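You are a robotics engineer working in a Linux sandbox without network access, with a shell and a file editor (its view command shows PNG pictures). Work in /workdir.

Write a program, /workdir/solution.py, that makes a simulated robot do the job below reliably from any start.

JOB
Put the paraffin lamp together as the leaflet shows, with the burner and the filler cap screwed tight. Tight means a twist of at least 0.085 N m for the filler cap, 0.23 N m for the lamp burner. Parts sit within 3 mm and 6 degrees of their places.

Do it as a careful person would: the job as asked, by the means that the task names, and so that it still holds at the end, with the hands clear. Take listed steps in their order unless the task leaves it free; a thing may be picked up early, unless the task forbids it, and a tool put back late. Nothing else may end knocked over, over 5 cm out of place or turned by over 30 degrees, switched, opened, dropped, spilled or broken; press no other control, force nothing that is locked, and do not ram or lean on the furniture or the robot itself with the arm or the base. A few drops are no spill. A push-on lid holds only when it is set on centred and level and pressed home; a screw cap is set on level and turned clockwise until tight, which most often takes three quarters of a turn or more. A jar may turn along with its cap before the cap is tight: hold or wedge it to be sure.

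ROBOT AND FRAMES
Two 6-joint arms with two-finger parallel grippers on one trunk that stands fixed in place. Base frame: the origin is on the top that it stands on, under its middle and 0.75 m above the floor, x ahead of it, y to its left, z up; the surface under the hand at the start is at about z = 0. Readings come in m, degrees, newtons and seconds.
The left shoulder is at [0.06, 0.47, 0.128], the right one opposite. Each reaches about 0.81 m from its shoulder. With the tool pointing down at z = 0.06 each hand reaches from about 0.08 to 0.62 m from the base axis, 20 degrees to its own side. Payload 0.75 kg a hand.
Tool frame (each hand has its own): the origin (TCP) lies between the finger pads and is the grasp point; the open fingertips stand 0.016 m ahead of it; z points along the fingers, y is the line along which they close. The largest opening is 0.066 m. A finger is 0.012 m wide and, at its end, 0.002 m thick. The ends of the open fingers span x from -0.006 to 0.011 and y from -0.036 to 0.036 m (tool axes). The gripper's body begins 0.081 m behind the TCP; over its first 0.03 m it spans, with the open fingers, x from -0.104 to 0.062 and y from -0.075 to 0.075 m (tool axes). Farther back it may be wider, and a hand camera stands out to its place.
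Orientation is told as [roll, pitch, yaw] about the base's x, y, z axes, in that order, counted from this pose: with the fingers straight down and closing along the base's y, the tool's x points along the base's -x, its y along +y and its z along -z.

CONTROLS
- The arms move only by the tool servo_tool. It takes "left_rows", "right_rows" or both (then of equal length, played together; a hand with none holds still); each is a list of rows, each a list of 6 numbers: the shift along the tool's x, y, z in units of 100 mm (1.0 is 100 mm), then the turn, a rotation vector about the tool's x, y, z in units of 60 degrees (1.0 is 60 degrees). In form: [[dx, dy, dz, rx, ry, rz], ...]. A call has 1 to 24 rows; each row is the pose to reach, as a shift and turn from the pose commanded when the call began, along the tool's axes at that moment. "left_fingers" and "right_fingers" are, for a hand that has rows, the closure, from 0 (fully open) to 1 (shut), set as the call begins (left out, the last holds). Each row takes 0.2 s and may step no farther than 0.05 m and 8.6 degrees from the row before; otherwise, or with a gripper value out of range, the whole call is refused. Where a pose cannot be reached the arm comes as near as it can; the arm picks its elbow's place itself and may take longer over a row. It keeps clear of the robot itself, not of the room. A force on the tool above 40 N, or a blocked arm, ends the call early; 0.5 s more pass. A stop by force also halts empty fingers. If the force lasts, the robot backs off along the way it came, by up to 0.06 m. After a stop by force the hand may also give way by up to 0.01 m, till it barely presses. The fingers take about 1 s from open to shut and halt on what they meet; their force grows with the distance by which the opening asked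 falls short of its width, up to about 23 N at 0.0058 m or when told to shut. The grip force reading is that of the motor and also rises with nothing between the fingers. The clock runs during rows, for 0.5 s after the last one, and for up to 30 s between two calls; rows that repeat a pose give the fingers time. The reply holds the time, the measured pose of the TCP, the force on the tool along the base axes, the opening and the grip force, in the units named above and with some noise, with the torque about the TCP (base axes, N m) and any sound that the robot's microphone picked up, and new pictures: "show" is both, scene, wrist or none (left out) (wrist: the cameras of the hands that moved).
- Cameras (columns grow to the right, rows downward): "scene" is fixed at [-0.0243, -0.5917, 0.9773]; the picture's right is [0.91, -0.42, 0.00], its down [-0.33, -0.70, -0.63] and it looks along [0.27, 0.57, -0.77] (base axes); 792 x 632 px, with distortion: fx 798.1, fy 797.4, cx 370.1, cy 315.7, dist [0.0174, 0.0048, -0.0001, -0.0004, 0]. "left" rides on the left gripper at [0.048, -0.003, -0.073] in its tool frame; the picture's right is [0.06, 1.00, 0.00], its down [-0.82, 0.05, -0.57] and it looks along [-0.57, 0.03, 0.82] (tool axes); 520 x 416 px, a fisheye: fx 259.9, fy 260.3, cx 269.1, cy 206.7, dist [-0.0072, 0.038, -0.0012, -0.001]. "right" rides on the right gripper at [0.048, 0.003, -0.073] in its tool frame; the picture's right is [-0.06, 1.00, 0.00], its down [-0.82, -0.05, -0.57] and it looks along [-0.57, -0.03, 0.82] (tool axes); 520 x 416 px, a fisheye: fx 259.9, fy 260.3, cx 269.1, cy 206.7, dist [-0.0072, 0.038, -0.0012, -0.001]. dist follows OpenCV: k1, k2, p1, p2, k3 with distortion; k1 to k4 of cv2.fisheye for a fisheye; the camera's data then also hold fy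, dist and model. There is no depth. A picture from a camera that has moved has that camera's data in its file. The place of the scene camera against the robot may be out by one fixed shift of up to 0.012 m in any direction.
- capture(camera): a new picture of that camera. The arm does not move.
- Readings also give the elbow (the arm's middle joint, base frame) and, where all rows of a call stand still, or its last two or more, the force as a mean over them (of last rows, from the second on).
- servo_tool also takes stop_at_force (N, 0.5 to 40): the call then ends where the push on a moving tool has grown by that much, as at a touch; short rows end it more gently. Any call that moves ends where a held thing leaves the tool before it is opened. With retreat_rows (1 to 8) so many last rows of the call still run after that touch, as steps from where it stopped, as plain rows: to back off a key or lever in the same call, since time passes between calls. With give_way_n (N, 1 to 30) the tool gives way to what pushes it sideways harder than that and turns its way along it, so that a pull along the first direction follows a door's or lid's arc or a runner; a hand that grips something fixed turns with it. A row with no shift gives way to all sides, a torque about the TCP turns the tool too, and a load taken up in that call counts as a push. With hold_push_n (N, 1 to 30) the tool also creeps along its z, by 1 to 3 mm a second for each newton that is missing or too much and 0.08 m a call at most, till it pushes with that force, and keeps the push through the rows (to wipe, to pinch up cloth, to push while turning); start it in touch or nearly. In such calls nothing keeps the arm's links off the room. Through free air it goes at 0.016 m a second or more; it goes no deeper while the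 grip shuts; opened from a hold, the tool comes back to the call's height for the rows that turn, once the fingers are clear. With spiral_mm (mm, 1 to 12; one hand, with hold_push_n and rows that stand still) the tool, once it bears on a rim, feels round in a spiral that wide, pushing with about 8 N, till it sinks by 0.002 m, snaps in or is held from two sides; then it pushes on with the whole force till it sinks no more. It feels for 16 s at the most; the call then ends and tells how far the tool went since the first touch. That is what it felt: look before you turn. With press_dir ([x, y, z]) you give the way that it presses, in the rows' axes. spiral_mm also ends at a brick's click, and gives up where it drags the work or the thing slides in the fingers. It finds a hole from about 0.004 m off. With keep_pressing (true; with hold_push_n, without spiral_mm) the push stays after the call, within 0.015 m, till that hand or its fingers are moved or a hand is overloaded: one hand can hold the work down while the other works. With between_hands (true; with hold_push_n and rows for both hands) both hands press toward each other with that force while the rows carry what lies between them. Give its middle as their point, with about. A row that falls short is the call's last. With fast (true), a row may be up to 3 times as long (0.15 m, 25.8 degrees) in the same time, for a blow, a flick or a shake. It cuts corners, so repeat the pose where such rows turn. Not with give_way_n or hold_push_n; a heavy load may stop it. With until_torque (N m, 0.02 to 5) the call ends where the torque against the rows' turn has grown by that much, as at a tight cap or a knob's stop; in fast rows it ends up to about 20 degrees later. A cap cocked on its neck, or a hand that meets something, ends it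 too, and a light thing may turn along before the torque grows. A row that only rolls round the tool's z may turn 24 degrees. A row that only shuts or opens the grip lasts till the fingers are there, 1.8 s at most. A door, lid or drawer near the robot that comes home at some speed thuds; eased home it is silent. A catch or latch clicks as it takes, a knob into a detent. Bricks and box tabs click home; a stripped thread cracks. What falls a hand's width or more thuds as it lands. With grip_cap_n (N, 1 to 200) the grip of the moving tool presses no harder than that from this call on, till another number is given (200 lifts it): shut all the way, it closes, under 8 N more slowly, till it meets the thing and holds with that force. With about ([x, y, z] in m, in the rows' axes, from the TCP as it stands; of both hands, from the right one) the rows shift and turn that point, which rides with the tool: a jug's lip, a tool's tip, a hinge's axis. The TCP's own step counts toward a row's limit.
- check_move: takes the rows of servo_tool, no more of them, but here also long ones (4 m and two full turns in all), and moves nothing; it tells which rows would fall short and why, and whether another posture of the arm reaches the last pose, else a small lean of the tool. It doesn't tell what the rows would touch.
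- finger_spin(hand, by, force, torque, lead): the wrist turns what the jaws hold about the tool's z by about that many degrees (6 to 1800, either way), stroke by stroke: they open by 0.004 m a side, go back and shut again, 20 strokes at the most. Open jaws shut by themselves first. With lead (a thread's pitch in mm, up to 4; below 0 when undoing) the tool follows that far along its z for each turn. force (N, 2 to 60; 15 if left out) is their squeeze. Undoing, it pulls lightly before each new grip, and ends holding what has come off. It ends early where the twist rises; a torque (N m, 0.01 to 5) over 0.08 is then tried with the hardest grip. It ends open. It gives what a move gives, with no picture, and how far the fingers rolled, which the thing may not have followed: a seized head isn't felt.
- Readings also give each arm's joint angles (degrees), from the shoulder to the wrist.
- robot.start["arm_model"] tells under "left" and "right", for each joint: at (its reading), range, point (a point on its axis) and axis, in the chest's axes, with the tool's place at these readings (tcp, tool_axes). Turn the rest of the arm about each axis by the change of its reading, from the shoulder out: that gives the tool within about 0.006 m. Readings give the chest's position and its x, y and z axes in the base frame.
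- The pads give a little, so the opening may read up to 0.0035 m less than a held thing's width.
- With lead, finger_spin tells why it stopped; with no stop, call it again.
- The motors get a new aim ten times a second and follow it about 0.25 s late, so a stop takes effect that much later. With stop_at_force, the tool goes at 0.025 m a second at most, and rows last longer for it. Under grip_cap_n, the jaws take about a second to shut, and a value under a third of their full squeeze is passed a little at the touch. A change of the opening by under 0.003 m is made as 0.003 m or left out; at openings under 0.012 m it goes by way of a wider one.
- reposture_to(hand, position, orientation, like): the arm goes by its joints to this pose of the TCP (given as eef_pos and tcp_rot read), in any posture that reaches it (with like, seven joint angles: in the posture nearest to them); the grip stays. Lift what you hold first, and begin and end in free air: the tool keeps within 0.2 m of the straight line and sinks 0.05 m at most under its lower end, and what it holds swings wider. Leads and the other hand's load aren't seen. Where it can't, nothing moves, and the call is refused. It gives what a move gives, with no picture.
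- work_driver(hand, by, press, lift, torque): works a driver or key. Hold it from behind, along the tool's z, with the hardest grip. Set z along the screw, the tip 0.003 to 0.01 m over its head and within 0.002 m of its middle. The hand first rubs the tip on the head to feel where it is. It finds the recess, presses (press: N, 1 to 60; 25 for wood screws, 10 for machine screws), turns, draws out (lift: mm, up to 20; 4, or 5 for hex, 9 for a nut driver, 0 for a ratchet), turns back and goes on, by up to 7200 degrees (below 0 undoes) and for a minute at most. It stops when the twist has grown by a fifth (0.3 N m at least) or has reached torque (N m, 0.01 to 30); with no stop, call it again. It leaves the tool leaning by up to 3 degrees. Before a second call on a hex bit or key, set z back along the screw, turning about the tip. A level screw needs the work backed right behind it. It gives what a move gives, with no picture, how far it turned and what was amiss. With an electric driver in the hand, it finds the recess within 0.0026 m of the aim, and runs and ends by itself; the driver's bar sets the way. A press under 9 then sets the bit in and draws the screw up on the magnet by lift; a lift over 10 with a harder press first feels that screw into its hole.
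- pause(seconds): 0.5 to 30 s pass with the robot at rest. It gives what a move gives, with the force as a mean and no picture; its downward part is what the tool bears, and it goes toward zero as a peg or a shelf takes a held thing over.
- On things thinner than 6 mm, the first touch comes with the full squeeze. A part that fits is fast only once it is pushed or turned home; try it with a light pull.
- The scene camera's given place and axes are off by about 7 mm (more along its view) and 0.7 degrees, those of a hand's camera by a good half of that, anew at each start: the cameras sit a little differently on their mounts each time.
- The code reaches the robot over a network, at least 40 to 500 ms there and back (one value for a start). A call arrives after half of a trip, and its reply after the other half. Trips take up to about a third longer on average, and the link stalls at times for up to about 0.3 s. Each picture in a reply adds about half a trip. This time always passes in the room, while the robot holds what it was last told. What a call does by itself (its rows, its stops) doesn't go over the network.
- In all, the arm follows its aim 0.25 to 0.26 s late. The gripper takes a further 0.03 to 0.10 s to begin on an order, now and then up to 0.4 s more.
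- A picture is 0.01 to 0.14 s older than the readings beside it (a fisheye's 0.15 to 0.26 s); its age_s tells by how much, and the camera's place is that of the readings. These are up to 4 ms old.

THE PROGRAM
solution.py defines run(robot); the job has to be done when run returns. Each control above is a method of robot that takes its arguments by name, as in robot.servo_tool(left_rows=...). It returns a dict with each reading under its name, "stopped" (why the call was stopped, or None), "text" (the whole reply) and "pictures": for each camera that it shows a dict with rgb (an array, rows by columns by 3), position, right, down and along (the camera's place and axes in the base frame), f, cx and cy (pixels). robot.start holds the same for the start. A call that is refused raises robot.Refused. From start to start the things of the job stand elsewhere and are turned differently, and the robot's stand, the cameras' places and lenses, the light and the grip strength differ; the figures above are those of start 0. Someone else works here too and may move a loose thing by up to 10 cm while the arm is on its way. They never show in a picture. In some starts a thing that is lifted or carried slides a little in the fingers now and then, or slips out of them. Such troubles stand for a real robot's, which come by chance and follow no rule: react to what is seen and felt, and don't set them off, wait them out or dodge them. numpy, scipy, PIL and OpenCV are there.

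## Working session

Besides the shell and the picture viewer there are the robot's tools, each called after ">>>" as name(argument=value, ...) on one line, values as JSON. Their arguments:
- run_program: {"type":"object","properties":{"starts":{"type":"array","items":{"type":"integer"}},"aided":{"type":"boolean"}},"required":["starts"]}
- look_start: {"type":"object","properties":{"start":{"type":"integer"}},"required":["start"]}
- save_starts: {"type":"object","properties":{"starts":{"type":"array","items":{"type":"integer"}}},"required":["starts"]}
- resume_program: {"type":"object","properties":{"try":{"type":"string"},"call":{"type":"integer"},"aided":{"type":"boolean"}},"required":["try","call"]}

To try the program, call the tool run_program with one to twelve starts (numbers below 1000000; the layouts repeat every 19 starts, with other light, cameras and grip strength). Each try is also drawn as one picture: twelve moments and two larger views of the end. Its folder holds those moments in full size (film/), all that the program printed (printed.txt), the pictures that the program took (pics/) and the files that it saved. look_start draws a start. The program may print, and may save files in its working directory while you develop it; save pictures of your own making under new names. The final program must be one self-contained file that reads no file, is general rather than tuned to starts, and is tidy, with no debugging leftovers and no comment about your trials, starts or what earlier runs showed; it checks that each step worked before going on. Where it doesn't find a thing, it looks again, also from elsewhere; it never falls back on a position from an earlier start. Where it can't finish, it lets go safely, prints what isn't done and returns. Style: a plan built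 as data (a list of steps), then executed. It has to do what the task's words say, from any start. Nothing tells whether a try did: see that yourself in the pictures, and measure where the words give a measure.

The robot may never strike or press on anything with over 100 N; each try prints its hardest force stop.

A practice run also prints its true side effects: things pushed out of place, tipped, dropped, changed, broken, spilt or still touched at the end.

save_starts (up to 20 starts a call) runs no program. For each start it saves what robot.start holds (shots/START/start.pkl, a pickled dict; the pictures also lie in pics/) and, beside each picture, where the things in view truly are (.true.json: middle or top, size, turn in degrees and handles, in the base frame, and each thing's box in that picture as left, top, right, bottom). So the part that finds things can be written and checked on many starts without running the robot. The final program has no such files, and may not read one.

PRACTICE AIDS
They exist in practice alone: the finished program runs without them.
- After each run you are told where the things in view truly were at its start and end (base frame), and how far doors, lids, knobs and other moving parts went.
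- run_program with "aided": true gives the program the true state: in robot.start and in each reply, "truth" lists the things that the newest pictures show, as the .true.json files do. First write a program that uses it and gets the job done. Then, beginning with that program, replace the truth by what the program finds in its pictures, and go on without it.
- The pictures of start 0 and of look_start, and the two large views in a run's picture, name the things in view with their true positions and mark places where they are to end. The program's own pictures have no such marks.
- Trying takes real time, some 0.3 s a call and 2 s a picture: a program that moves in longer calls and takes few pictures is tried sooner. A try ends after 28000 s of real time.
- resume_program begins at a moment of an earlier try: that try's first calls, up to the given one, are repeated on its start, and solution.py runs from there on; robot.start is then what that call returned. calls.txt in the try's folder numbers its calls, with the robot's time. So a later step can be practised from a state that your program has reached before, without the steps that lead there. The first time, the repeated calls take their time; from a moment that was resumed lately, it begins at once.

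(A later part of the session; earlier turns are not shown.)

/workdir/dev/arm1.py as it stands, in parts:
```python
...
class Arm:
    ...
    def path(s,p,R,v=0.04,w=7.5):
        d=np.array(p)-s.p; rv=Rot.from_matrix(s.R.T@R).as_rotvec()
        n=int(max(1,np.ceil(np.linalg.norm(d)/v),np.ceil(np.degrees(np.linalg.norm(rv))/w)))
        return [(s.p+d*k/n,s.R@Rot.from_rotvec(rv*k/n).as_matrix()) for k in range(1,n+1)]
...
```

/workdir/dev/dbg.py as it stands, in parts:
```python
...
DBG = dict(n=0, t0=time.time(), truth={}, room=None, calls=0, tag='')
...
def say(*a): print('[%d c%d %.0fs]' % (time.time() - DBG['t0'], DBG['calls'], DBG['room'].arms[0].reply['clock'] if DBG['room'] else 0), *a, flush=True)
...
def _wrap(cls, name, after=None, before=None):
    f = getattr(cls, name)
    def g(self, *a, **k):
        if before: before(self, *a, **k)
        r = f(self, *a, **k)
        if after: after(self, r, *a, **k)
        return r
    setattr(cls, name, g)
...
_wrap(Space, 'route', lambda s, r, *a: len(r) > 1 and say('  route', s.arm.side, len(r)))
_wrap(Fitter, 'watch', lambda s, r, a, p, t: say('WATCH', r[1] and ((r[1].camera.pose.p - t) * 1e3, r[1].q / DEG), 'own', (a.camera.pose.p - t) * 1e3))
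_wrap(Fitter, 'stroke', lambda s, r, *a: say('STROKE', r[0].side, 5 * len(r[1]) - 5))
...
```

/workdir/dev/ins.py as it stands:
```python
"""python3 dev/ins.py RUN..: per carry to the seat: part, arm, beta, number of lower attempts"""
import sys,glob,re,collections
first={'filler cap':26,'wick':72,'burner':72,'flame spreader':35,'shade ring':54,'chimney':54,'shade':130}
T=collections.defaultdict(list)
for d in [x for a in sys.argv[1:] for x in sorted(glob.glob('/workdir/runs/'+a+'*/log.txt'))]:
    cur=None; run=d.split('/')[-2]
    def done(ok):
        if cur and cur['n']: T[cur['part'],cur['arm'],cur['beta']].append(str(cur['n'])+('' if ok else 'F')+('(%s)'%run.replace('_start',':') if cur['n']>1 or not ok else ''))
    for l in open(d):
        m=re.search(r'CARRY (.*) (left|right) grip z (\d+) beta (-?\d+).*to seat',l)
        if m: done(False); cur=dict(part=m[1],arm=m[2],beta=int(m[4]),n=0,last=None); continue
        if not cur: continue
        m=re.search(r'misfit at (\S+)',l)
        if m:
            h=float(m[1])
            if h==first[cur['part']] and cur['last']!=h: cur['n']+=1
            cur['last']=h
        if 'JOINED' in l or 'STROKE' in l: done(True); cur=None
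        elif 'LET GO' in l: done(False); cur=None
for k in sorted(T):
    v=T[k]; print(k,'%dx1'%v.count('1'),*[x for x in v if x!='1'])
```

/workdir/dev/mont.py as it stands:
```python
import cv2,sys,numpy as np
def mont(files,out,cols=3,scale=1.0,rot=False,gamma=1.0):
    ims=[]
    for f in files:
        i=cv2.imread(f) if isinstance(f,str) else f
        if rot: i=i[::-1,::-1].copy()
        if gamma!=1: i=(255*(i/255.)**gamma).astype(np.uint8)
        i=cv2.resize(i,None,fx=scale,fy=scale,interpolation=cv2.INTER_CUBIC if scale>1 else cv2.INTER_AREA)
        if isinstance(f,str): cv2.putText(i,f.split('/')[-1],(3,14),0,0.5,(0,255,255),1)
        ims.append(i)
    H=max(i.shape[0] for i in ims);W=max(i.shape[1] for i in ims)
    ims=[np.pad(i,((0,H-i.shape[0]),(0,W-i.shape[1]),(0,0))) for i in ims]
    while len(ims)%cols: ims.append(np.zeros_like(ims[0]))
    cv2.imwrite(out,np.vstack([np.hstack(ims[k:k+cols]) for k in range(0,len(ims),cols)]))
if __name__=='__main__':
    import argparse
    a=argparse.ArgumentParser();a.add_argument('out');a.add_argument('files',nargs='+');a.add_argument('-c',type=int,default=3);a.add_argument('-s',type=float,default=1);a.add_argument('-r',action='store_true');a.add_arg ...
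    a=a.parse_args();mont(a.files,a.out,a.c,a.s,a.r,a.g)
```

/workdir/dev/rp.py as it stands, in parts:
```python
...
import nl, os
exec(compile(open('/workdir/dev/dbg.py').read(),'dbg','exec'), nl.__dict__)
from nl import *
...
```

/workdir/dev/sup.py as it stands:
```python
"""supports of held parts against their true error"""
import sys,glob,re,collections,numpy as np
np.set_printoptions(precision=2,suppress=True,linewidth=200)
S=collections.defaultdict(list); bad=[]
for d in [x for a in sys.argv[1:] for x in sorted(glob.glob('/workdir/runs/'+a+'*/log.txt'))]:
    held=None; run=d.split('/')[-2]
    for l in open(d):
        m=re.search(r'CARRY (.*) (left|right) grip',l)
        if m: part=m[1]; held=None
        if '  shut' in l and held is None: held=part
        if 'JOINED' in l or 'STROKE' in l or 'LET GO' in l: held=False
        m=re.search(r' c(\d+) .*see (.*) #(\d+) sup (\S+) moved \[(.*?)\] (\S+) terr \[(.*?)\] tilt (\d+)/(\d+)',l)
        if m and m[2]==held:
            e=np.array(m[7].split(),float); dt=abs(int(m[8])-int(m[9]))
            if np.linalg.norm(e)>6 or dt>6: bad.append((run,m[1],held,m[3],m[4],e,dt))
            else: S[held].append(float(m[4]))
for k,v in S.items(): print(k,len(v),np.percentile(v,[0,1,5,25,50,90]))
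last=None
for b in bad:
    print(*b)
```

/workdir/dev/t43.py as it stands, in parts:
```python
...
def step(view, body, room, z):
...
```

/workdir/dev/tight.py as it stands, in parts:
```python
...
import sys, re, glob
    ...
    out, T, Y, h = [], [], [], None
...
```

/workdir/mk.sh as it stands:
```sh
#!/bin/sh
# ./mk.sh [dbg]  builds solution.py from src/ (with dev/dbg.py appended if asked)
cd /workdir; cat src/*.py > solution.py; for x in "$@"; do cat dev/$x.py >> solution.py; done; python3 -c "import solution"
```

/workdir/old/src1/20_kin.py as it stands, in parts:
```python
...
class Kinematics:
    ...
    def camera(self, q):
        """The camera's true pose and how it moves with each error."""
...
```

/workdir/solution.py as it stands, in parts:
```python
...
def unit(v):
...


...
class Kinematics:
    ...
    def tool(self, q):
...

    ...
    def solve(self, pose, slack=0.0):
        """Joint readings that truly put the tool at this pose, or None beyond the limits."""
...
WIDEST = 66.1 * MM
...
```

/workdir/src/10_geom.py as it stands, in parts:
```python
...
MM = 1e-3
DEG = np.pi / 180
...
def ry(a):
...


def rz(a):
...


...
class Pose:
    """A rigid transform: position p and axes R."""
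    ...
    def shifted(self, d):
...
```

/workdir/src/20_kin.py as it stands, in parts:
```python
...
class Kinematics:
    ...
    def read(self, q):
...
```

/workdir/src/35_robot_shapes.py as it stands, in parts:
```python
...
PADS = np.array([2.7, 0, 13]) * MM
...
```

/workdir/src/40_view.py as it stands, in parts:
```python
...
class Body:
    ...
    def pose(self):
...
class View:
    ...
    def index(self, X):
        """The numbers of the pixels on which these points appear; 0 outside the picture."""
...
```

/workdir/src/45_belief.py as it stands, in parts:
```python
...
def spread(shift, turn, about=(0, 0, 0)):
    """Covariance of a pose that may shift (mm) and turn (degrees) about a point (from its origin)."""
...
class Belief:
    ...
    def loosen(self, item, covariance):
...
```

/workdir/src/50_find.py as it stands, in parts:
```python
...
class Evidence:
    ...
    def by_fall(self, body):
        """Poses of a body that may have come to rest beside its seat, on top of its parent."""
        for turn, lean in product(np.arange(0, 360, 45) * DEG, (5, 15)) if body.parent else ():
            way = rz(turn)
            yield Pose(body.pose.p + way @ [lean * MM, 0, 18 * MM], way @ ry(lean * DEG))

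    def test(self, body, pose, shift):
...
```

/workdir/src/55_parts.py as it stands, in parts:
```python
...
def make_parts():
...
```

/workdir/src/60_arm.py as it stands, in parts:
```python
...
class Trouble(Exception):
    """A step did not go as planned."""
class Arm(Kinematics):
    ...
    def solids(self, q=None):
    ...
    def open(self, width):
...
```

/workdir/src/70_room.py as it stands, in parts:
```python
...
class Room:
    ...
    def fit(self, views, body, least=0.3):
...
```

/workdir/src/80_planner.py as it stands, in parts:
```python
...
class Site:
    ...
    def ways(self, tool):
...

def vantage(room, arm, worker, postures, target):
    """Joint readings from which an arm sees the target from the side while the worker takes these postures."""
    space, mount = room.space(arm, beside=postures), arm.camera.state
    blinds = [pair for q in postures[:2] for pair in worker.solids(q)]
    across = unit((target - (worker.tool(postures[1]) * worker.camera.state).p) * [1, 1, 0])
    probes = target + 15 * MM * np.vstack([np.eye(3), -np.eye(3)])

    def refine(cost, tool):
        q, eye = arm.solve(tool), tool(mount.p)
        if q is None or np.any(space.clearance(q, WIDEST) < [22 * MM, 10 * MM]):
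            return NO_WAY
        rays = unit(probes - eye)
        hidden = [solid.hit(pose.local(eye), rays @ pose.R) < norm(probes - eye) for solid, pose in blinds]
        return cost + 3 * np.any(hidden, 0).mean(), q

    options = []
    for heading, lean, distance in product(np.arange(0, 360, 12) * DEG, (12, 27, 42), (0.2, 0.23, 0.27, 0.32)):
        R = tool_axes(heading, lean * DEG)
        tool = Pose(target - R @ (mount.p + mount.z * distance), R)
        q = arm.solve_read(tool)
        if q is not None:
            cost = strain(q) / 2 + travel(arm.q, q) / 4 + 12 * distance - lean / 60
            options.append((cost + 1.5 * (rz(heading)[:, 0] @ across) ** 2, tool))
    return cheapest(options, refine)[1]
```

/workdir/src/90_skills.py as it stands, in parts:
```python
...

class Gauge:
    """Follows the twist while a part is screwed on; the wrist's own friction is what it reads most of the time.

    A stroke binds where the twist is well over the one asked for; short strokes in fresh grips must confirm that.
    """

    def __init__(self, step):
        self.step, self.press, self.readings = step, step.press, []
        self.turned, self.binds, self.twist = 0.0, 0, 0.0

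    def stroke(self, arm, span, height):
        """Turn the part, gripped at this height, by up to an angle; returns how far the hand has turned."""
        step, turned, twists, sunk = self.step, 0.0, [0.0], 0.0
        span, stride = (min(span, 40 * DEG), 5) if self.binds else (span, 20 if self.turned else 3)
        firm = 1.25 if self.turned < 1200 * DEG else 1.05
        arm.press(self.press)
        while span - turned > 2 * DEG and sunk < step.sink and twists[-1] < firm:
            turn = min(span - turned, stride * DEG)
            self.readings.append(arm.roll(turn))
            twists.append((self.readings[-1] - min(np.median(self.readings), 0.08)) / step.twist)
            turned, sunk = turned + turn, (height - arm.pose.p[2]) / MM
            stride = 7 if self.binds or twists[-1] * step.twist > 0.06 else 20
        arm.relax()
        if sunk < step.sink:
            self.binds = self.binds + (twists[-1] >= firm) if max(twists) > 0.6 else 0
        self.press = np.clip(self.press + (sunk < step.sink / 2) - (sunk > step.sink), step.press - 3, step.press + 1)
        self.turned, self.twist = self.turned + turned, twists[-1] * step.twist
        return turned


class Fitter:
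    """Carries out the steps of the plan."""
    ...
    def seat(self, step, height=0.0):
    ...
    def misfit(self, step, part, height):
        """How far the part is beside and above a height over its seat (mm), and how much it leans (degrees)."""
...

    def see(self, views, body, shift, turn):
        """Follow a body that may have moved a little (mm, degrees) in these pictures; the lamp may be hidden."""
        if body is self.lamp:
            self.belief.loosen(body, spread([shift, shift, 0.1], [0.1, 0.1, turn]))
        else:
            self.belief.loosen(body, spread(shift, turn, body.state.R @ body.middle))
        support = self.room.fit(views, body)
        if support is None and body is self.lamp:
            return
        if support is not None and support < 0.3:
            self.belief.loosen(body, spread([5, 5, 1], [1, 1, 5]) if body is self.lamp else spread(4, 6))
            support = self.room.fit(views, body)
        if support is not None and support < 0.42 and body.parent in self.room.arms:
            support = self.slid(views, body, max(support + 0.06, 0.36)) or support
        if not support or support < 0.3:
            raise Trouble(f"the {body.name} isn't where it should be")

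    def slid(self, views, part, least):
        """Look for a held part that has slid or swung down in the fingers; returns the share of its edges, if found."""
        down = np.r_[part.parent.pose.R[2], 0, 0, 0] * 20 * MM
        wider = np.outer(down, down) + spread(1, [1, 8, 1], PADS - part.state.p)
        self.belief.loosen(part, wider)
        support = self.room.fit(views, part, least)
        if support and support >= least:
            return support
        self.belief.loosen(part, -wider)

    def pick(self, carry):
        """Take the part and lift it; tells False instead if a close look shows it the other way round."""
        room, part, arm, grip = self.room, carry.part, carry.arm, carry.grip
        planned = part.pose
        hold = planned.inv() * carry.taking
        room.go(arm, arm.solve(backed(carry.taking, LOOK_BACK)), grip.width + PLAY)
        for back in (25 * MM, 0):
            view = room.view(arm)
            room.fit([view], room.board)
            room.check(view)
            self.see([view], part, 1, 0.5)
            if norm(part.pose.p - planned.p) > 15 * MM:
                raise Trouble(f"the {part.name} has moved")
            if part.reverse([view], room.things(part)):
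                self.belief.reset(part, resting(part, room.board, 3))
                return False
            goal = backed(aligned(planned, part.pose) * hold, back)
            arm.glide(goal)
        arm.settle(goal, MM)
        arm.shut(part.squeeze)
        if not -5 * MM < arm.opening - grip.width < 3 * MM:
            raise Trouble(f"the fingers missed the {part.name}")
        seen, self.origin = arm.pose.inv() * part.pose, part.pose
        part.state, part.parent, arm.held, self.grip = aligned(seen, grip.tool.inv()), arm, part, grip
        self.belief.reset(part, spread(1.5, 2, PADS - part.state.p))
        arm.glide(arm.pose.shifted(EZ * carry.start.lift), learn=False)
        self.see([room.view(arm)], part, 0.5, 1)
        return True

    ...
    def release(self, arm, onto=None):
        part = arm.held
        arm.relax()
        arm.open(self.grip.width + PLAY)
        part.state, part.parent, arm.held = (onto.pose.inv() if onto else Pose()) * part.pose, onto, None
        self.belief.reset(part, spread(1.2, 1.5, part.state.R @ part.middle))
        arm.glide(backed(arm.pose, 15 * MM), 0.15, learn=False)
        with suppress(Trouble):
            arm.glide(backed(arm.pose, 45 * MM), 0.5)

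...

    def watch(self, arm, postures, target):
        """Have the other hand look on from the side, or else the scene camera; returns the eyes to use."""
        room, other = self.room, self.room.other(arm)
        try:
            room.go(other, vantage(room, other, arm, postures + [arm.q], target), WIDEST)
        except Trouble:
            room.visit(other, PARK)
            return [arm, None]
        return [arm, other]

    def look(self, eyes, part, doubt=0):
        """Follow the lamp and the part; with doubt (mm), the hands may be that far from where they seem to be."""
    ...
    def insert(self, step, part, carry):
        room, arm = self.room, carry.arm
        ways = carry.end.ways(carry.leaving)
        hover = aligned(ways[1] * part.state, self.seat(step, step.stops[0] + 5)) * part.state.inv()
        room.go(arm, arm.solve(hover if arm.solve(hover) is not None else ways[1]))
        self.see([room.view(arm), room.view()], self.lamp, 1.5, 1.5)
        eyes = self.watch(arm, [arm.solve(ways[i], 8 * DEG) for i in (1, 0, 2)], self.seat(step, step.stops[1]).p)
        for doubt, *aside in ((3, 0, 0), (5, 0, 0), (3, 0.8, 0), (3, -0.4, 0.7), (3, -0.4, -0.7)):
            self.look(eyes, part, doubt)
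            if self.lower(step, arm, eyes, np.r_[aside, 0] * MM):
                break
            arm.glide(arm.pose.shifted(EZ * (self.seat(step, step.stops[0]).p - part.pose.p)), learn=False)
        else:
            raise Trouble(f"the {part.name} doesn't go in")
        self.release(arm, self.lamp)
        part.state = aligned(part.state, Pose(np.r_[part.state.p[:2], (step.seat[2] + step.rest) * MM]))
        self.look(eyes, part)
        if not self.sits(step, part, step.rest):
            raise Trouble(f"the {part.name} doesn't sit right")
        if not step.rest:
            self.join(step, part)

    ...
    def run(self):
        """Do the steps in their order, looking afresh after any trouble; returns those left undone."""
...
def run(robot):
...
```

```bash
cd /workdir && python3 - <<'EOF'
def sub(p, old, new):
    s=open(p).read(); assert s.count(old)==1, (p, old, s.count(old)); open(p,'w').write(s.replace(old,new))
sub('src/50_find.py', '''        """Poses of a body that may have come to rest beside its seat, on top of its parent."""
        for turn, lean in product(np.arange(0, 360, 45) * DEG, (5, 15)) if body.parent else ():
            way = rz(turn)
            yield Pose(body.pose.p + way @ [lean * MM, 0, 18 * MM], way @ ry(lean * DEG))
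''', '''        """Poses around its seat at which a body that was let go over the font may be perched."""
        for way in map(rz, np.arange(0, 360, 45) * DEG) if body.parent else ():
            yield Pose(body.pose.p + way @ [10 * MM, 0, 16 * MM], way @ ry(10 * DEG))
''')
EOF
export OMP_NUM_THREADS=1; python3 dev/perch.py | tail -3
```

```text
[290.87  42.85  13.45]
['3.6', '3.9'] ['4.9', '8.8'] ['9.8', '9.2'] ['9.7', '9.4'] ['6.8', '7.5'] ['1.2', '6.5'] ['3.3', '6.8'] ['3.3', '6.7'] 
 9.897828744526565 [279.64  57.25 237.31] 7.696919835050176 [322.56  41.96   0.  ] [0.32, 0.041, 0.012]
```

View /workdir/tmp/a.png

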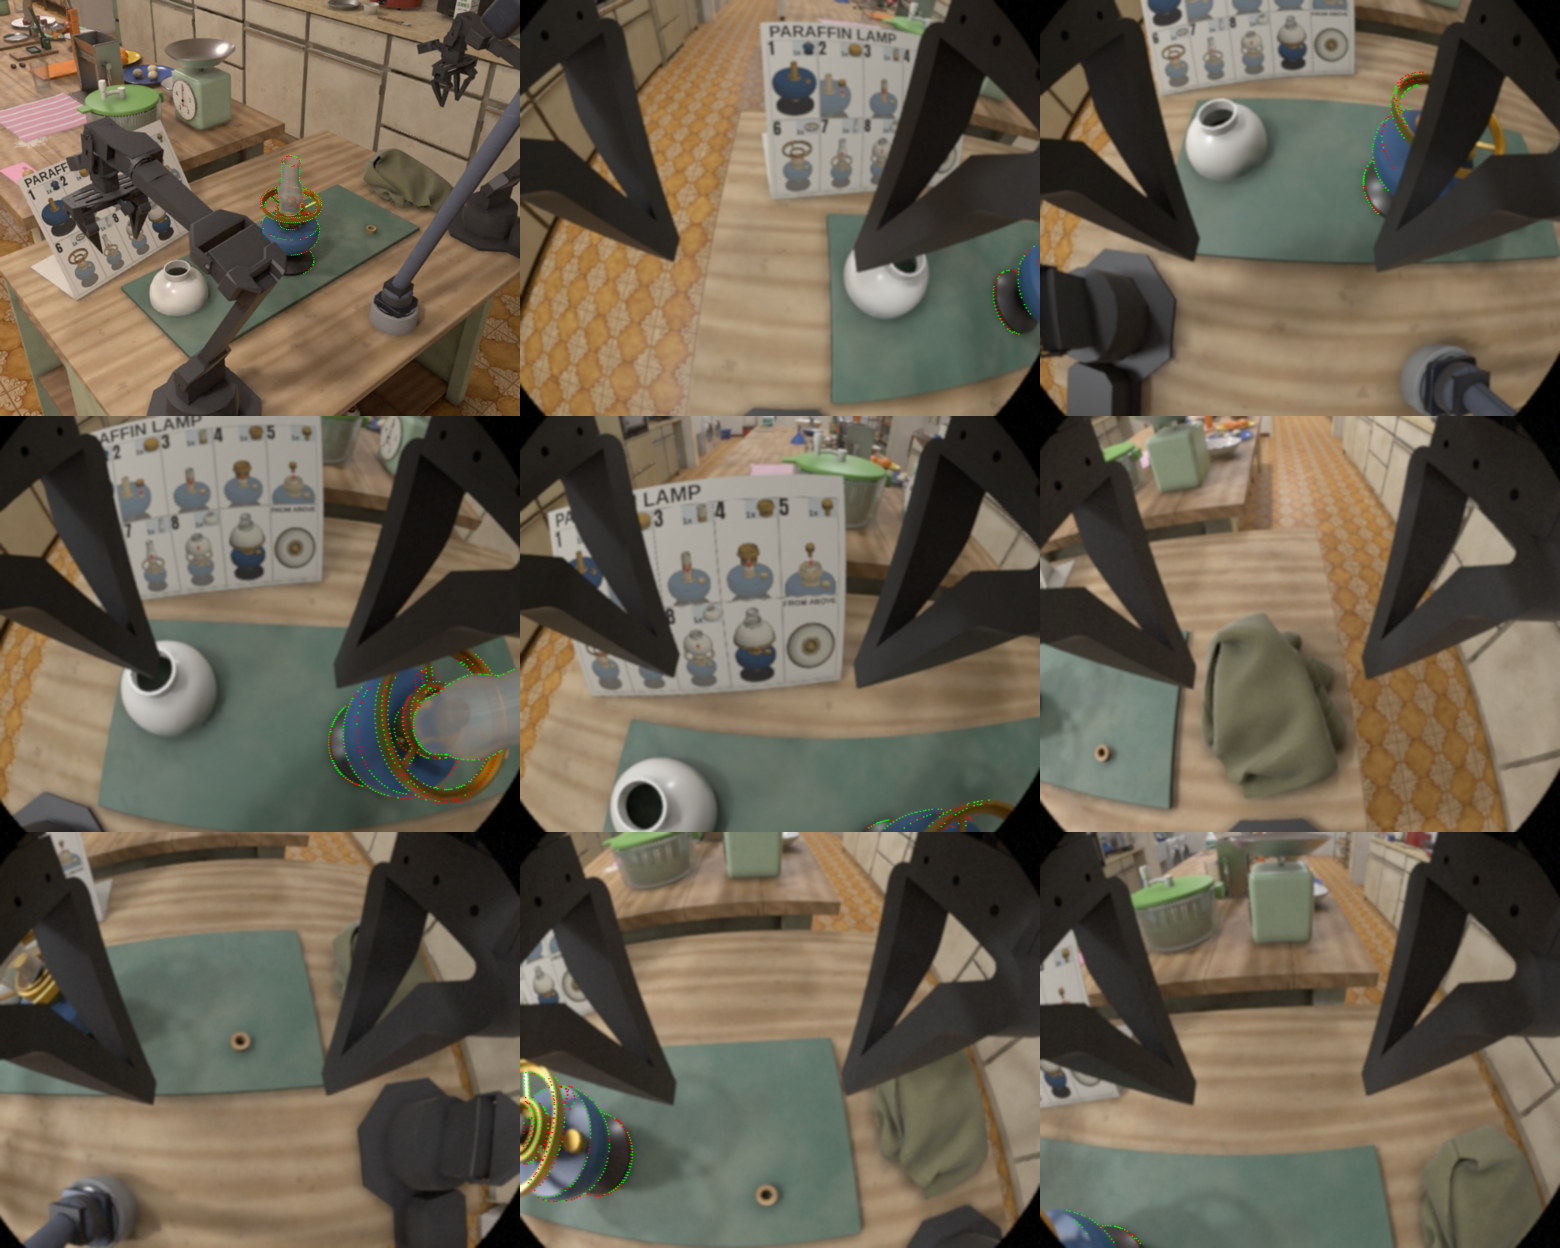

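```bash
cd /workdir && python3 - <<'EOF'
def sub(p, old, new):
    s=open(p).read(); assert s.count(old)==1, (p, old, s.count(old)); open(p,'w').write(s.replace(old,new))
sub('src/80_planner.py', '''def vantage(room, arm, worker, postures, target):
    """Joint readings from which an arm sees the target from the side while the worker takes these postures."""
''', '''def vantage(room, arm, worker, postures, target, anew):
    """Joint readings from which an arm sees the target from the side while the worker takes these postures.

    It should look across the worker's line of sight or, if asked anew, across its own present one.
    """
''')
sub('src/80_planner.py', '''    across = unit((target - (worker.tool(postures[1]) * worker.camera.state).p) * [1, 1, 0])
''', '''    sight = target - (arm.camera.pose if anew else worker.tool(postures[1]) * worker.camera.state).p
    across = unit(sight * [1, 1, 0])
''')
sub('src/90_skills.py', "def watch(self, arm, postures, target):", "def watch(self, arm, postures, target, anew=False):")
sub('src/90_skills.py', "postures + [arm.q], target), WIDEST)", "postures + [arm.q], target, anew), WIDEST)")
sub('src/90_skills.py', '''        eyes = self.watch(arm, [arm.solve(ways[i], 8 * DEG) for i in (1, 0, 2)], self.seat(step, step.stops[1]).p)
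        for doubt, *aside in ((3, 0, 0), (5, 0, 0), (3, 0.8, 0), (3, -0.4, 0.7), (3, -0.4, -0.7)):
            self.look(eyes, part, doubt)
''', '''        postures, target = [arm.solve(ways[i], 8 * DEG) for i in (1, 0, 2)], self.seat(step, step.stops[1]).p
        eyes = self.watch(arm, postures, target)
        for doubt, anew, aside in ATTEMPTS:
            self.look(eyes, part, doubt)
            if anew:
                eyes = self.watch(arm, postures, target, anew)
                self.look(eyes, part)
''')
sub('src/90_skills.py', '''

class Gauge:''', '''
# Tries at leading a part in: how far the hands' places are doubted (mm), whether the other hand then looks from a
# new side, and how far beside the seat the part is aimed (mm).
ATTEMPTS = [(3, False, (0, 0)), (5, False, (0, 0)), (3, True, (0, 0)), (0, False, (0.8, 0)),
            (3, True, (-0.4, 0.7)), (0, False, (-0.4, -0.7))]


class Gauge:''')
sub('dev/dbg.py', "lambda s, r, a, p, t: say('WATCH'", "lambda s, r, a, p, t, *n: say('WATCH'")
EOF
cat > dev/inj3.py <<'EOF'

# the first two tries at each of these parts are aimed 3 mm off, so that the retries are used
_lower = Fitter.lower
def lower(s, step, arm, eyes, aside):
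    n = DBG[step.part] = DBG.get(step.part, 0) + 1
    if n <= 2 and step.part in ('chimney', 'flame spreader', 'wick'):
        say('INJECT aside'); aside = aside + np.array([.003, .002, 0]) * (-1) ** n
    return _lower(s, step, arm, eyes, aside)
Fitter.lower = lower
EOF
./mk.sh dbg; awk 'length>120' src/*.py; cat > dev/slid.py <<'EOF'
"""replay a logged run offline up to a call; prints the log lines near it"""
import sys,os,importlib
sys.path.insert(0,'/workdir'); os.makedirs('/workdir/tmp/rp',exist_ok=True); os.chdir('/workdir/tmp/rp')
import solution as S
S.REPLAY=('/workdir/runs/'+sys.argv[1],int(sys.argv[2]))
class R:
    class Refused(Exception): pass
    start=None
    def __getattr__(s,n): raise SystemExit
S.run(R())
EOF
echo ok
```

```text
ok
```

```bash
cd /workdir && cat > dev/slid.py <<'EOF'
"""replay a logged 043 run offline with the old sources; from call n0 on with the new see/slid"""
import sys,os,glob,re
run,n0,n1=sys.argv[1],int(sys.argv[2]),int(sys.argv[3])
os.makedirs('/workdir/tmp/rp'+run,exist_ok=True); os.chdir('/workdir/tmp/rp'+run)
for f in sorted(glob.glob('/workdir/old/src_044/*.py')): exec(open(f).read())
new=open('/workdir/src/90_skills.py').read()
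exec('class New:\n'+new[new.index('    def see('):new.index('    def pick(')])
old_see=Fitter.see; Fitter.slid=New.slid
Fitter.see=lambda s,*a: (New.see if DBG['calls']>=n0 else old_see)(s,*a)
exec(open('/workdir/dev/dbg.py').read().replace("lambda s, r, a, p, t, *n","lambda s, r, a, p, t")); exec(open('/workdir/dev/drop.py').read())
_wrap(Fitter,'slid',lambda s,r,*a: say('SLID',r))
REPLAY=('/workdir/runs/'+run,n1)
class R:
    class Refused(Exception): pass
    start=None
    def __getattr__(s,n): raise SystemExit
run_=globals()['run']
run_(R())
EOF
sed -i 's/^run,n0,n1=/name,n0,n1=/; s/rp.+run/rp'"'"'+name/g; s#runs/.+run,n1#runs/'"'"'+name,n1#' dev/slid.py; grep -n "name" dev/slid.py; export OMP_NUM_THREADS=1; (python3 dev/slid.py 043_start236 1068 1071 > tmp/s1.txt 2>&1 & python3 dev/slid.py 043_start229 800 835 > tmp/s2.txt 2>&1; wait); tail -3 tmp/s1.txt tmp/s2.txt; tail -n 6 tmp/rp043_start236/log.txt | cut -c1-160;  tail -n 14 tmp/rp043_start229/log.txt | cut -c1-160
```

```text
3:name,n0,n1=sys.argv[1],int(sys.argv[2]),int(sys.argv[3])
4:os.makedirs('/workdir/tmp/rp'+name,exist_ok=True); os.chdir('/workdir/tmp/rp'+name)
12:REPLAY=('/workdir/runs/'+name,n1)
[248 c1068 2392s] WATCH (array([-65.9, 184. ,  46.3]), array([ 51.7, -20.6, 126.6,  25.1,  34.9, -35.7])) own [-57.2 -56.8 189.9]
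[248 c1070 2392s]   see font #0 sup 0.39 moved [ 0.3 -0.1 -0.1] 0.0 terr [-1.5 -0.   0.7] tilt 1/0 yaw -91.0
[248 c1070 2392s] SLID None
[248 c1070 2392s]   see chimney #148 sup 0.34 moved [0. 0. 0.] 0.0 terr [-3.  -0.6 41.3] tilt 1/1 yaw -139.0
chimney: the chimney isn't where it should be
[248 c1070 2392s] LET GO
     leaflet [614.6 323.5 132.2] terr [ 2.1 -0.7 -0.8] tilt 1/0 yaw -89.0
     font [288.6  40.7 103.9] terr [-0.9 -0.4  0.9] tilt 0/0 yaw -91.0
     chimney [219.7 200.6  79.2] terr [0.2 0.5 0.2] tilt 0/0 yaw 171.0
     shade [350.5 399.7  52.5] terr [2.  0.5 0.5] tilt 0/0 yaw 160.0
[121 c798 1679s] plan chimney
[122 c798 1679s] CARRY chimney left grip z 112 beta 23 cost 0.1+0.1 to seat q [ 59.6 -19.7 131.5   1.2  44.7  -2.2] [62.7 10.3 70.1 -0.3 76.3  0.5]
[122 c801 1696s]   see chimney #100 sup 0.57 moved [ 0.4 -0.1 -0.4] 0.5 terr [ 0.9 -0.2 -0.2] tilt 0/0 yaw 171.0
[122 c803 1701s]   see chimney #101 sup 0.49 moved [-0.3  0.4  0.6] 0.0 terr [0.7 0.2 0.3] tilt 0/0 yaw 171.0
[122 c805 1705s]   settled [0.3 0.1 0.8] 0.4
[122 c806 1708s]   shut left 39.699999999999996 12.6
[122 c808 1711s] SLID 0.7530492650678833
[122 c808 1711s]   see chimney #102 sup 0.75 moved [-0.7  0.5 -7.2] 0.7 terr [0.2 0.7 0.2] tilt 0/1 yaw 171.0
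[123 c808 1711s]   route left 5
[123 c810 1722s] DIVERGED capture servo_tooltail: option used in invalid context -- 3
```

View /workdir/runs/043_start236/ov/148_chimney.jpg

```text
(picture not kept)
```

```bash
cd /workdir && python3 - <<'EOF'
p='src/90_skills.py'; s=open(p).read()
old=s[s.index("        if support is not None and support < 0.42 and"):s.index("    def pick(")]
new='''        if support is not None and support < 0.42 and body.parent in self.room.arms:
            support = self.slid(views, body, max(support + 0.08, 0.4)) or support
        if not support or support < 0.3:
            raise Trouble(f"the {body.name} isn't where it should be")

    def slid(self, views, part, least):
        """Look for a held part lower down in the fingers; returns the share of its edges found there, if enough."""
        before, down = part.state, -part.parent.pose.R[2]
        wider = spread(1, [1, 8, 1], PADS - before.p) + np.pad(np.outer(down, down) * (7 * MM) ** 2, (0, 3))
        self.belief.loosen(part, wider)
        for depth in np.arange(5 * MM, part.solids[0].size, 12 * MM):
            part.state = before.shifted(down * depth)
            support = self.room.fit(views, part, least)
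            if support and support >= least:
                return support
        part.state = before
        self.belief.loosen(part, -wider)

'''
s=s.replace(old,new)
old='''        part = arm.held
        for height in step.stops:
'''
new='''        part = arm.held
        beside, start, _ = self.misfit(step, part, 0)
        for height in [stop for stop in step.stops if stop < start + 8 or beside > 4]:
'''
assert old in s; s=s.replace(old,new)
open(p,'w').write(s)
EOF
export OMP_NUM_THREADS=1; (python3 dev/slid.py 043_start236 1068 1071 > tmp/s1.txt 2>&1 & python3 dev/slid.py 043_start229 800 835 > tmp/s2.txt 2>&1; wait); cat tmp/s1.txt tmp/s2.txt | tail -n 5; tail -n 6 tmp/rp043_start236/log.txt | cut -c1-160;  tail -n 5 tmp/rp043_start229/log.txt | cut -c1-160; python3 -c "
import sys; sys.path.insert(0,'dev')
from nl import *
print({n:round(p.solids[0].size*1e3) for n,p in make_parts().items()})"
```

```text
chimney: the chimney doesn't go in
chimney: the right arm can't go straight on

chimney: the right arm stopped: out of reach

[245 c1068 2392s] WATCH (array([-65.9, 184. ,  46.3]), array([ 51.7, -20.6, 126.6,  25.1,  34.9, -35.7])) own [-57.2 -56.8 189.9]
[245 c1070 2392s]   see font #0 sup 0.39 moved [ 0.3 -0.1 -0.1] 0.0 terr [-1.5 -0.   0.7] tilt 1/0 yaw -91.0
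[245 c1070 2392s] SLID 0.4563408891724347
[245 c1070 2392s]   see chimney #148 sup 0.46 moved [  0.9   1.6 -38.4] 1.0 terr [-1.3  0.1  2.9] tilt 1/1 yaw -139.0
chimney: the right arm can't go straight on
[245 c1070 2392s] LET GO
[122 c806 1708s]   shut left 39.699999999999996 12.6
[122 c808 1711s] SLID 0.7466594602256699
[122 c808 1711s]   see chimney #102 sup 0.75 moved [-0.8  0.5 -7.2] 0.7 terr [0.2 0.7 0.2] tilt 0/1 yaw 171.0
[123 c808 1711s]   route left 5
[123 c810 1722s] DIVERGED capture servo_tool
{'filler cap': 14, 'wick': 22, 'burner': 42, 'flame spreader': 21, 'shade ring': 71, 'chimney': 74, 'shade': 77}
```

```bash
cd /workdir && cat >> dev/dbg.py <<'EOF'
_wrap(Fitter, 'slid', lambda s, r, *a: say('SLID', r))
EOF
./mk.sh dbg inj3; awk 'length>120' src/*.py
```

```text
(no output)
```

>>> run_program(starts=[245,249,252,257,247,250,254,259], aided=true)

```text
start 245: the program ran to its end; ended at 2055 s after 1082 calls; force stops 0; side effects: none; picture: runs/045_start245/film.png
truly, at the start (base frame, m): round wick middle [0.265, 0.36, 0.039], turned 149.0 degrees; flame spreader middle [0.46, 0.043, 0.03], turned 15.0 degrees; shade ring middle [0.482, -0.168, 0.023], turned -120.0 degrees; lamp chimney middle [0.058, 0.117, 0.026], turned -82.0 degrees; opal lamp shade middle [0.38, 0.36, 0.052], turned -90.0 degrees; filler cap middle [0.141, 0.123, 0.007], turned 167.0 degrees; lamp burner middle [0.322, -0.106, 0.037], turned 175.0 degrees; lamp font middle [0.29, 0.09, 0.095], turned -90.0 degrees; khaki shorts middle [0.341, -0.424, 0.034], its own corners (two of the hem, then the upper outer ends) [[0.351, -0.378, 0.001], [0.222, -0.387, 0.001], [0.223, -0.491, 0.006], [0.371, -0.517, 0.002]], the middle of its top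 edge [0.265, -0.444, 0.001], 18% lying open; lamp board middle [0.32, 0.09, 0.012], turned -90.0 degrees; paraffin lamp leaflet middle [0.609, 0.389, 0.133], turned -83.0 degrees
truly, at the end (base frame, m): shade ring middle [0.29, 0.091, 0.168], turned -37.0 degrees; lamp chimney middle [0.289, 0.093, 0.221], turned -63.0 degrees; opal lamp shade middle [0.289, 0.091, 0.213], turned -155.0 degrees; lamp burner middle [0.289, 0.093, 0.145], turned 166.0 degrees; khaki shorts middle [0.341, -0.424, 0.034], its own corners (two of the hem, then the upper outer ends) [[0.351, -0.378, 0.001], [0.222, -0.387, 0.001], [0.223, -0.491, 0.006], [0.371, -0.517, 0.002]], the middle of its top edge [0.265, -0.444, 0.001], 18% lying open; paraffin lamp leaflet middle [0.609, 0.389, 0.133], turned -83.0 degrees
The lamp is put together.

[1815 c1082 2055s] END mem 360 cpu 285

start 249: the program ran to its end; ended at 1626 s after 806 calls; force stops 0; side effects: none; picture: runs/045_start249/film.png
truly, at the start (base frame, m): round wick middle [0.417, -0.01, 0.039], turned -39.0 degrees; flame spreader middle [0.395, -0.119, 0.03], turned 178.0 degrees; shade ring middle [0.373, -0.26, 0.026], turned 14.0 degrees; lamp chimney middle [0.063, 0.114, 0.026], turned 108.0 degrees; opal lamp shade middle [0.38, 0.31, 0.052], turned -90.0 degrees; filler cap middle [0.155, 0.279, 0.007], turned 23.0 degrees; lamp burner middle [0.15, 0.183, 0.032], turned 143.0 degrees; lamp font middle [0.29, 0.04, 0.095], turned -90.0 degrees; lamp board middle [0.32, 0.04, 0.012], turned -90.0 degrees; paraffin lamp leaflet middle [0.617, 0.305, 0.133], turned -87.0 degrees
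truly, at the end (base frame, m): shade ring middle [0.288, 0.041, 0.168], turned 73.0 degrees; lamp chimney middle [0.288, 0.042, 0.221], turned 135.0 degrees; opal lamp shade middle [0.29, 0.041, 0.213], turned -94.0 degrees; filler cap middle [0.288, -0.01, 0.128], turned -86.0 degrees; khaki shorts middle [0.341, -0.474, 0.034], its own corners (two of the hem, then the upper outer ends) [[0.351, -0.428, 0.001], [0.222, -0.437, 0.001], [0.223, -0.541, 0.006], [0.371, -0.567, 0.002]], the middle of its top edge [0.265, -0.494, 0.001], 18% lying open
The lamp is put together.

[1324 c806 1626s] END mem 319 cpu 88

start 252: the program ran to its end; ended at 1659 s after 923 calls; force stops 0; side effects: none; picture: runs/045_start252/film.png
truly, at the start (base frame, m): round wick middle [0.22, 0.358, 0.039], turned 59.0 degrees; flame spreader middle [0.431, -0.139, 0.03], turned -174.0 degrees; shade ring middle [0.389, -0.294, 0.026], turned -177.0 degrees; lamp chimney middle [0.601, 0.009, 0.026], turned -88.0 degrees; opal lamp shade middle [0.38, 0.31, 0.052], turned -90.0 degrees; filler cap middle [0.206, 0.305, 0.019], turned -109.0 degrees; lamp burner middle [0.154, -0.269, 0.033], turned -139.0 degrees; lamp font middle [0.29, 0.04, 0.095], turned -90.0 degrees; lamp board middle [0.32, 0.04, 0.012], turned -90.0 degrees; paraffin lamp leaflet middle [0.622, 0.28, 0.133], turned -90.0 degrees
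truly, at the end (base frame, m): shade ring middle [0.289, 0.042, 0.168], turned -109.0 degrees; lamp chimney middle [0.289, 0.042, 0.221], turned -70.0 degrees; opal lamp shade middle [0.289, 0.04, 0.213], turned -139.0 degrees; filler cap middle [0.288, -0.01, 0.128], turned 169.0 degrees; lamp burner middle [0.29, 0.042, 0.145], turned 139.0 degrees; khaki shorts middle [0.341, -0.473, 0.034], its own corners (two of the hem, then the upper outer ends) [[0.351, -0.428, 0.001], [0.222, -0.437, 0.001], [0.223, -0.541, 0.006], [0.371, -0.567, 0.002]], the middle of its top edge [0.265, -0.494, 0.001], 18% lying open
filler cap: the wick has moved
The lamp is put together.

[1378 c923 1659s] END mem 323 cpu 114

start 257: the program ran to its end; ended at 1731 s after 1013 calls; force stops 0; side effects: none; picture: runs/045_start257/film.png
truly, at the start (base frame, m): round wick middle [0.141, 0.236, 0.027], turned 33.0 degrees; flame spreader middle [0.418, 0.105, 0.03], turned 151.0 degrees; shade ring middle [0.42, -0.2, 0.026], turned -12.0 degrees; lamp chimney middle [0.594, 0.002, 0.026], turned 77.0 degrees; opal lamp shade middle [0.351, 0.348, 0.052], turned 178.0 degrees; filler cap middle [0.178, 0.181, 0.019], turned -117.0 degrees; lamp burner middle [0.151, 0.055, 0.032], turned 101.0 degrees; khaki shorts middle [0.341, -0.424, 0.034], its own corners (two of the hem, then the upper outer ends) [[0.351, -0.378, 0.001], [0.222, -0.387, 0.001], [0.223, -0.491, 0.006], [0.371, -0.517, 0.002]], the middle of its top edge [0.265, -0.444, 0.001], 18% lying open; lamp font middle [0.29, 0.09, 0.095], turned -90.0 degrees; paraffin lamp leaflet middle [0.599, 0.375, 0.133], turned -86.0 degrees; lamp board middle [0.32, 0.09, 0.012], turned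 -90.0 degrees
truly, at the end (base frame, m): shade ring middle [0.288, 0.091, 0.168], turned 67.0 degrees; lamp chimney middle [0.289, 0.091, 0.221], turned 100.0 degrees; opal lamp shade middle [0.288, 0.093, 0.213], turned 140.0 degrees; filler cap middle [0.289, 0.039, 0.128], turned 53.0 degrees; lamp burner middle [0.289, 0.09, 0.145], turned 26.0 degrees; khaki shorts middle [0.341, -0.424, 0.034], its own corners (two of the hem, then the upper outer ends) [[0.351, -0.378, 0.001], [0.222, -0.387, 0.001], [0.223, -0.491, 0.006], [0.371, -0.517, 0.002]], the middle of its top edge [0.265, -0.444, 0.001], 18% lying open; paraffin lamp leaflet middle [0.599, 0.375, 0.133], turned -86.0 degrees
burner: the left arm stopped: stopped in row 13 (left hand): the held thing left the tool; the commanded pose is now the measured one
The lamp is put together.

[1430 c1013 1731s] END mem 324 cpu 110

start 247: the program ran to its end; ended at 1403 s after 818 calls; force stops 0; side effects: none; picture: runs/045_start247/film.png
truly, at the start (base frame, m): round wick middle [0.223, 0.332, 0.039], turned 4.0 degrees; flame spreader middle [0.381, -0.257, 0.03], turned 115.0 degrees; shade ring middle [0.426, -0.089, 0.026], turned 64.0 degrees; lamp chimney middle [0.145, 0.314, 0.067], turned -162.0 degrees; opal lamp shade middle [0.38, 0.36, 0.052], turned -90.0 degrees; filler cap middle [0.224, 0.424, 0.019], turned 106.0 degrees; lamp burner middle [0.252, -0.054, 0.037], turned -79.0 degrees; khaki shorts middle [0.341, -0.424, 0.034], its own corners (two of the hem, then the upper outer ends) [[0.351, -0.378, 0.001], [0.222, -0.387, 0.001], [0.223, -0.491, 0.006], [0.371, -0.517, 0.002]], the middle of its top edge [0.265, -0.444, 0.001], 18% lying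 open; lamp font middle [0.29, 0.09, 0.095], turned -90.0 degrees; paraffin lamp leaflet middle [0.621, 0.318, 0.133], turned -87.0 degrees; lamp board middle [0.32, 0.09, 0.012], turned -90.0 degrees
truly, at the end (base frame, m): shade ring middle [0.29, 0.091, 0.168], turned 121.0 degrees; lamp chimney middle [0.29, 0.091, 0.221], turned -163.0 degrees; opal lamp shade middle [0.288, 0.09, 0.213], turned -152.0 degrees; filler cap middle [0.289, 0.039, 0.128], turned 54.0 degrees; lamp burner middle [0.289, 0.092, 0.145], turned -128.0 degrees; khaki shorts middle [0.341, -0.424, 0.034], its own corners (two of the hem, then the upper outer ends) [[0.351, -0.378, 0.001], [0.222, -0.387, 0.001], [0.223, -0.491, 0.006], [0.371, -0.517, 0.002]], the middle of its top edge [0.265, -0.444, 0.001], 18% lying open
The lamp is put together.

[1238 c818 1403s] END mem 317 cpu 87

start 250: the program ran to its end; ended at 1552 s after 899 calls; force stops 0; side effects: none; picture: runs/045_start250/film.png
truly, at the start (base frame, m): round wick middle [0.135, 0.317, 0.015], turned 90.0 degrees; flame spreader middle [0.371, -0.125, 0.03], turned -91.0 degrees; shade ring middle [0.395, -0.26, 0.026], turned -168.0 degrees; lamp chimney middle [0.211, 0.176, 0.079], turned -135.0 degrees; opal lamp shade middle [0.363, 0.318, 0.052], turned 119.0 degrees; filler cap middle [0.403, 0.142, 0.019], turned 42.0 degrees; lamp burner middle [0.49, -0.08, 0.032], turned -170.0 degrees; lamp font middle [0.29, 0.04, 0.095], turned -90.0 degrees; lamp board middle [0.32, 0.04, 0.012], turned -90.0 degrees; paraffin lamp leaflet middle [0.619, 0.288, 0.133], turned -88.0 degrees
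truly, at the end (base frame, m): shade ring middle [0.288, 0.041, 0.168], turned -97.0 degrees; lamp chimney middle [0.288, 0.041, 0.221], turned -127.0 degrees; opal lamp shade middle [0.289, 0.04, 0.213], turned 86.0 degrees; filler cap middle [0.288, -0.01, 0.128], turned 33.0 degrees; lamp burner middle [0.288, 0.042, 0.145], turned -145.0 degrees; khaki shorts middle [0.341, -0.473, 0.034], its own corners (two of the hem, then the upper outer ends) [[0.351, -0.428, 0.001], [0.222, -0.437, 0.001], [0.223, -0.541, 0.006], [0.371, -0.567, 0.002]], the middle of its top edge [0.265, -0.494, 0.001], 18% lying open
The lamp is put together.

[1323 c899 1552s] END mem 319 cpu 86

start 254: the program ran to its end; ended at 1383 s after 800 calls; force stops 0; side effects: none; picture: runs/045_start254/film.png
truly, at the start (base frame, m): round wick middle [0.346, 0.184, 0.039], turned 115.0 degrees; flame spreader middle [0.073, 0.092, 0.012], turned 89.0 degrees; shade ring middle [0.447, -0.14, 0.026], turned 158.0 degrees; lamp chimney middle [0.432, 0.172, 0.079], turned -111.0 degrees; opal lamp shade middle [0.383, 0.401, 0.052], turned 72.0 degrees; filler cap middle [0.179, 0.018, 0.019], turned -163.0 degrees; lamp burner middle [0.196, -0.255, 0.037], turned -162.0 degrees; lamp font middle [0.29, 0.04, 0.095], turned -90.0 degrees; lamp board middle [0.32, 0.04, 0.012], turned -90.0 degrees; paraffin lamp leaflet middle [0.592, 0.279, 0.133], turned -91.0 degrees
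truly, at the end (base frame, m): shade ring middle [0.289, 0.041, 0.168], turned -156.0 degrees; lamp chimney middle [0.289, 0.041, 0.221], turned -126.0 degrees; opal lamp shade middle [0.289, 0.041, 0.213], turned 42.0 degrees; filler cap middle [0.288, -0.011, 0.128], turned -151.0 degrees; lamp burner middle [0.289, 0.042, 0.145], turned -173.0 degrees; khaki shorts middle [0.341, -0.473, 0.034], its own corners (two of the hem, then the upper outer ends) [[0.351, -0.428, 0.001], [0.222, -0.437, 0.001], [0.223, -0.541, 0.006], [0.371, -0.567, 0.002]], the middle of its top edge [0.265, -0.494, 0.001], 18% lying open
The lamp is put together.

[1212 c800 1383s] END mem 319 cpu 95

start 259: the program ran to its end; ended at 1745 s after 962 calls; force stops 0; side effects: none; picture: runs/045_start259/film.png
truly, at the start (base frame, m): round wick middle [0.127, -0.071, 0.015], turned 89.0 degrees; flame spreader middle [0.323, -0.093, 0.03], turned 156.0 degrees; shade ring middle [0.442, -0.173, 0.026], turned 72.0 degrees; lamp chimney middle [0.141, 0.264, 0.067], turned 131.0 degrees; opal lamp shade middle [0.344, 0.291, 0.052], turned -180.0 degrees; filler cap middle [0.415, 0.104, 0.019], turned 16.0 degrees; lamp burner middle [0.151, -0.24, 0.032], turned 105.0 degrees; lamp font middle [0.29, 0.04, 0.095], turned -90.0 degrees; lamp board middle [0.32, 0.04, 0.012], turned -90.0 degrees; khaki shorts middle [0.341, -0.473, 0.034], its own corners (two of the hem, then the upper outer ends) [[0.351, -0.428, 0.001], [0.222, -0.437, 0.001], [0.223, -0.541, 0.006], [0.371, -0.567, 0.002]], the middle of its top edge [0.265, -0.494, 0.001], 18% lying open; paraffin lamp leaflet middle [0.615, 0.295, 0.133], turned -87.0 degrees
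truly, at the end (base frame, m): shade ring middle [0.289, 0.041, 0.168], turned 136.0 degrees; lamp chimney middle [0.289, 0.041, 0.221], turned 135.0 degrees; opal lamp shade middle [0.288, 0.041, 0.213], turned 137.0 degrees; filler cap middle [0.288, -0.01, 0.128], turned 40.0 degrees; lamp burner middle [0.288, 0.041, 0.145], turned -29.0 degrees; khaki shorts middle [0.341, -0.473, 0.034], its own corners (two of the hem, then the upper outer ends) [[0.351, -0.428, 0.001], [0.222, -0.437, 0.001], [0.223, -0.541, 0.006], [0.371, -0.567, 0.002]], the middle of its top edge [0.265, -0.494, 0.001], 18% lying open
The lamp is put together.

[1415 c962 1745s] END mem 322 cpu 90
```

```bash
cd /workdir && python3 dev/ins.py 045; grep -c "SLID None" runs/045*/log.txt; grep -A1 "SLID 0" runs/045*/log.txt | cut -c1-170; python3 dev/sup.py 045 | cut -c1-120; python3 dev/tight.py 045 | cut -c1-150
```

```text
('burner', 'left', 11) 2x1
('burner', 'left', 23) 1x1
('burner', 'right', -68) 1x1
('burner', 'right', 23) 4x1
('chimney', 'left', -45) 0x1 3(045:245)
('chimney', 'left', 11) 0x1 3(045:247)
('chimney', 'left', 23) 0x1 3(045:250) 3(045:254) 4(045:259)
('chimney', 'left', 56) 0x1 3(045:249)
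('chimney', 'right', 56) 0x1 3(045:252) 3(045:257)
('filler cap', 'left', 0) 2x1
('filler cap', 'left', 11) 4x1
('filler cap', 'right', -56) 0x1 3(045:245)
('filler cap', 'right', 23) 1x1
('flame spreader', 'left', -68) 0x1 3(045:254)
('flame spreader', 'left', 11) 0x1 3(045:245) 3(045:257)
('flame spreader', 'right', 23) 0x1 3(045:249) 3(045:250) 3(045:252) 3(045:259)
('flame spreader', 'right', 34) 0x1 3(045:247)
('shade', 'left', 23) 3x1
('shade', 'left', 34) 5x1
('shade ring', 'right', 11) 5x1
('shade ring', 'right', 23) 3x1
('wick', 'left', -90) 0x1 3(045:259)
('wick', 'left', -79) 0x1 3(045:250)
('wick', 'left', 0) 0x1 3(045:245) 3(045:247) 3(045:257)
('wick', 'left', 11) 0x1 3(045:252) 3(045:254)
('wick', 'right', 23) 0x1 3(045:249)
runs/045_start245/log.txt:0
runs/045_start247/log.txt:2
runs/045_start249/log.txt:0
runs/045_start250/log.txt:0
runs/045_start252/log.txt:1
runs/045_start254/log.txt:0
runs/045_start257/log.txt:1
runs/045_start259/log.txt:4
runs/045_start252/log.txt:[1084 c709 1319s] SLID 0.5363359098967768
runs/045_start252/log.txt-[1084 c709 1319s]   see chimney #89 sup 0.54 moved [ 0.2 -0.2 -0.8] 2.0 terr [-1.4 -0.7  0.1] tilt 98/98 yaw 99.0
filler cap 76 [0.47 0.47 0.49 0.53 0.58 0.67]
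wick 140 [0.46 0.47 0.51 0.58 0.62 0.66]
burner 67 [0.08 0.09 0.15 0.44 0.47 0.51]
flame spreader 134 [0.4  0.47 0.58 0.64 0.69 0.75]
shade ring 59 [0.23 0.37 0.47 0.5  0.52 0.55]
chimney 146 [0.48 0.5  0.52 0.59 0.62 0.68]
shade 77 [0.53 0.53 0.56 0.59 0.63 0.72]
045_start245 933 chimney 131 0.68 [ 2.3 -1.1  5.6] 1
045_start245 | n11 true735 h0.2 end 4/22/15/21 max0.22 | n5 true732 h0.2 end 7/40/46/42 max0.46
045_start247 | n10 true719 h0.7 end 7/17/17/19 max0.19 | n5 true731 h0.3 end 7/47/44/46 max0.47
045_start249 | n11 true734 h0.9 end 10/14/19/19 max0.19 | n5 true713 h0.3 end 7/40/41/42 max0.42
045_start250 | n11 true735 h0.9 end 8/17/18/26 max0.26 | n5 true715 h0.1 end 9/37/45/44 max0.45
045_start252 | n11 true735 h0.4 end 12/27/22/23 max0.27 | n5 true716 h-0. end 7/38/43/48 max0.48
045_start254 | n10 true732 h0.4 end 5/16/20/18 max0.20 | n5 true728 h0.2 end 3/39/42/46 max0.46
045_start257 | n10 true714 h0.8 end 2/15/21/19 max0.21 | n5 true717 h0.2 end 11/40/46/49 max0.49
045_start259 | n12 true732 h0.8 end 19/15/18/16 max0.19 | n5 true731 h0.1 end 8/45/49/48 max0.49
```

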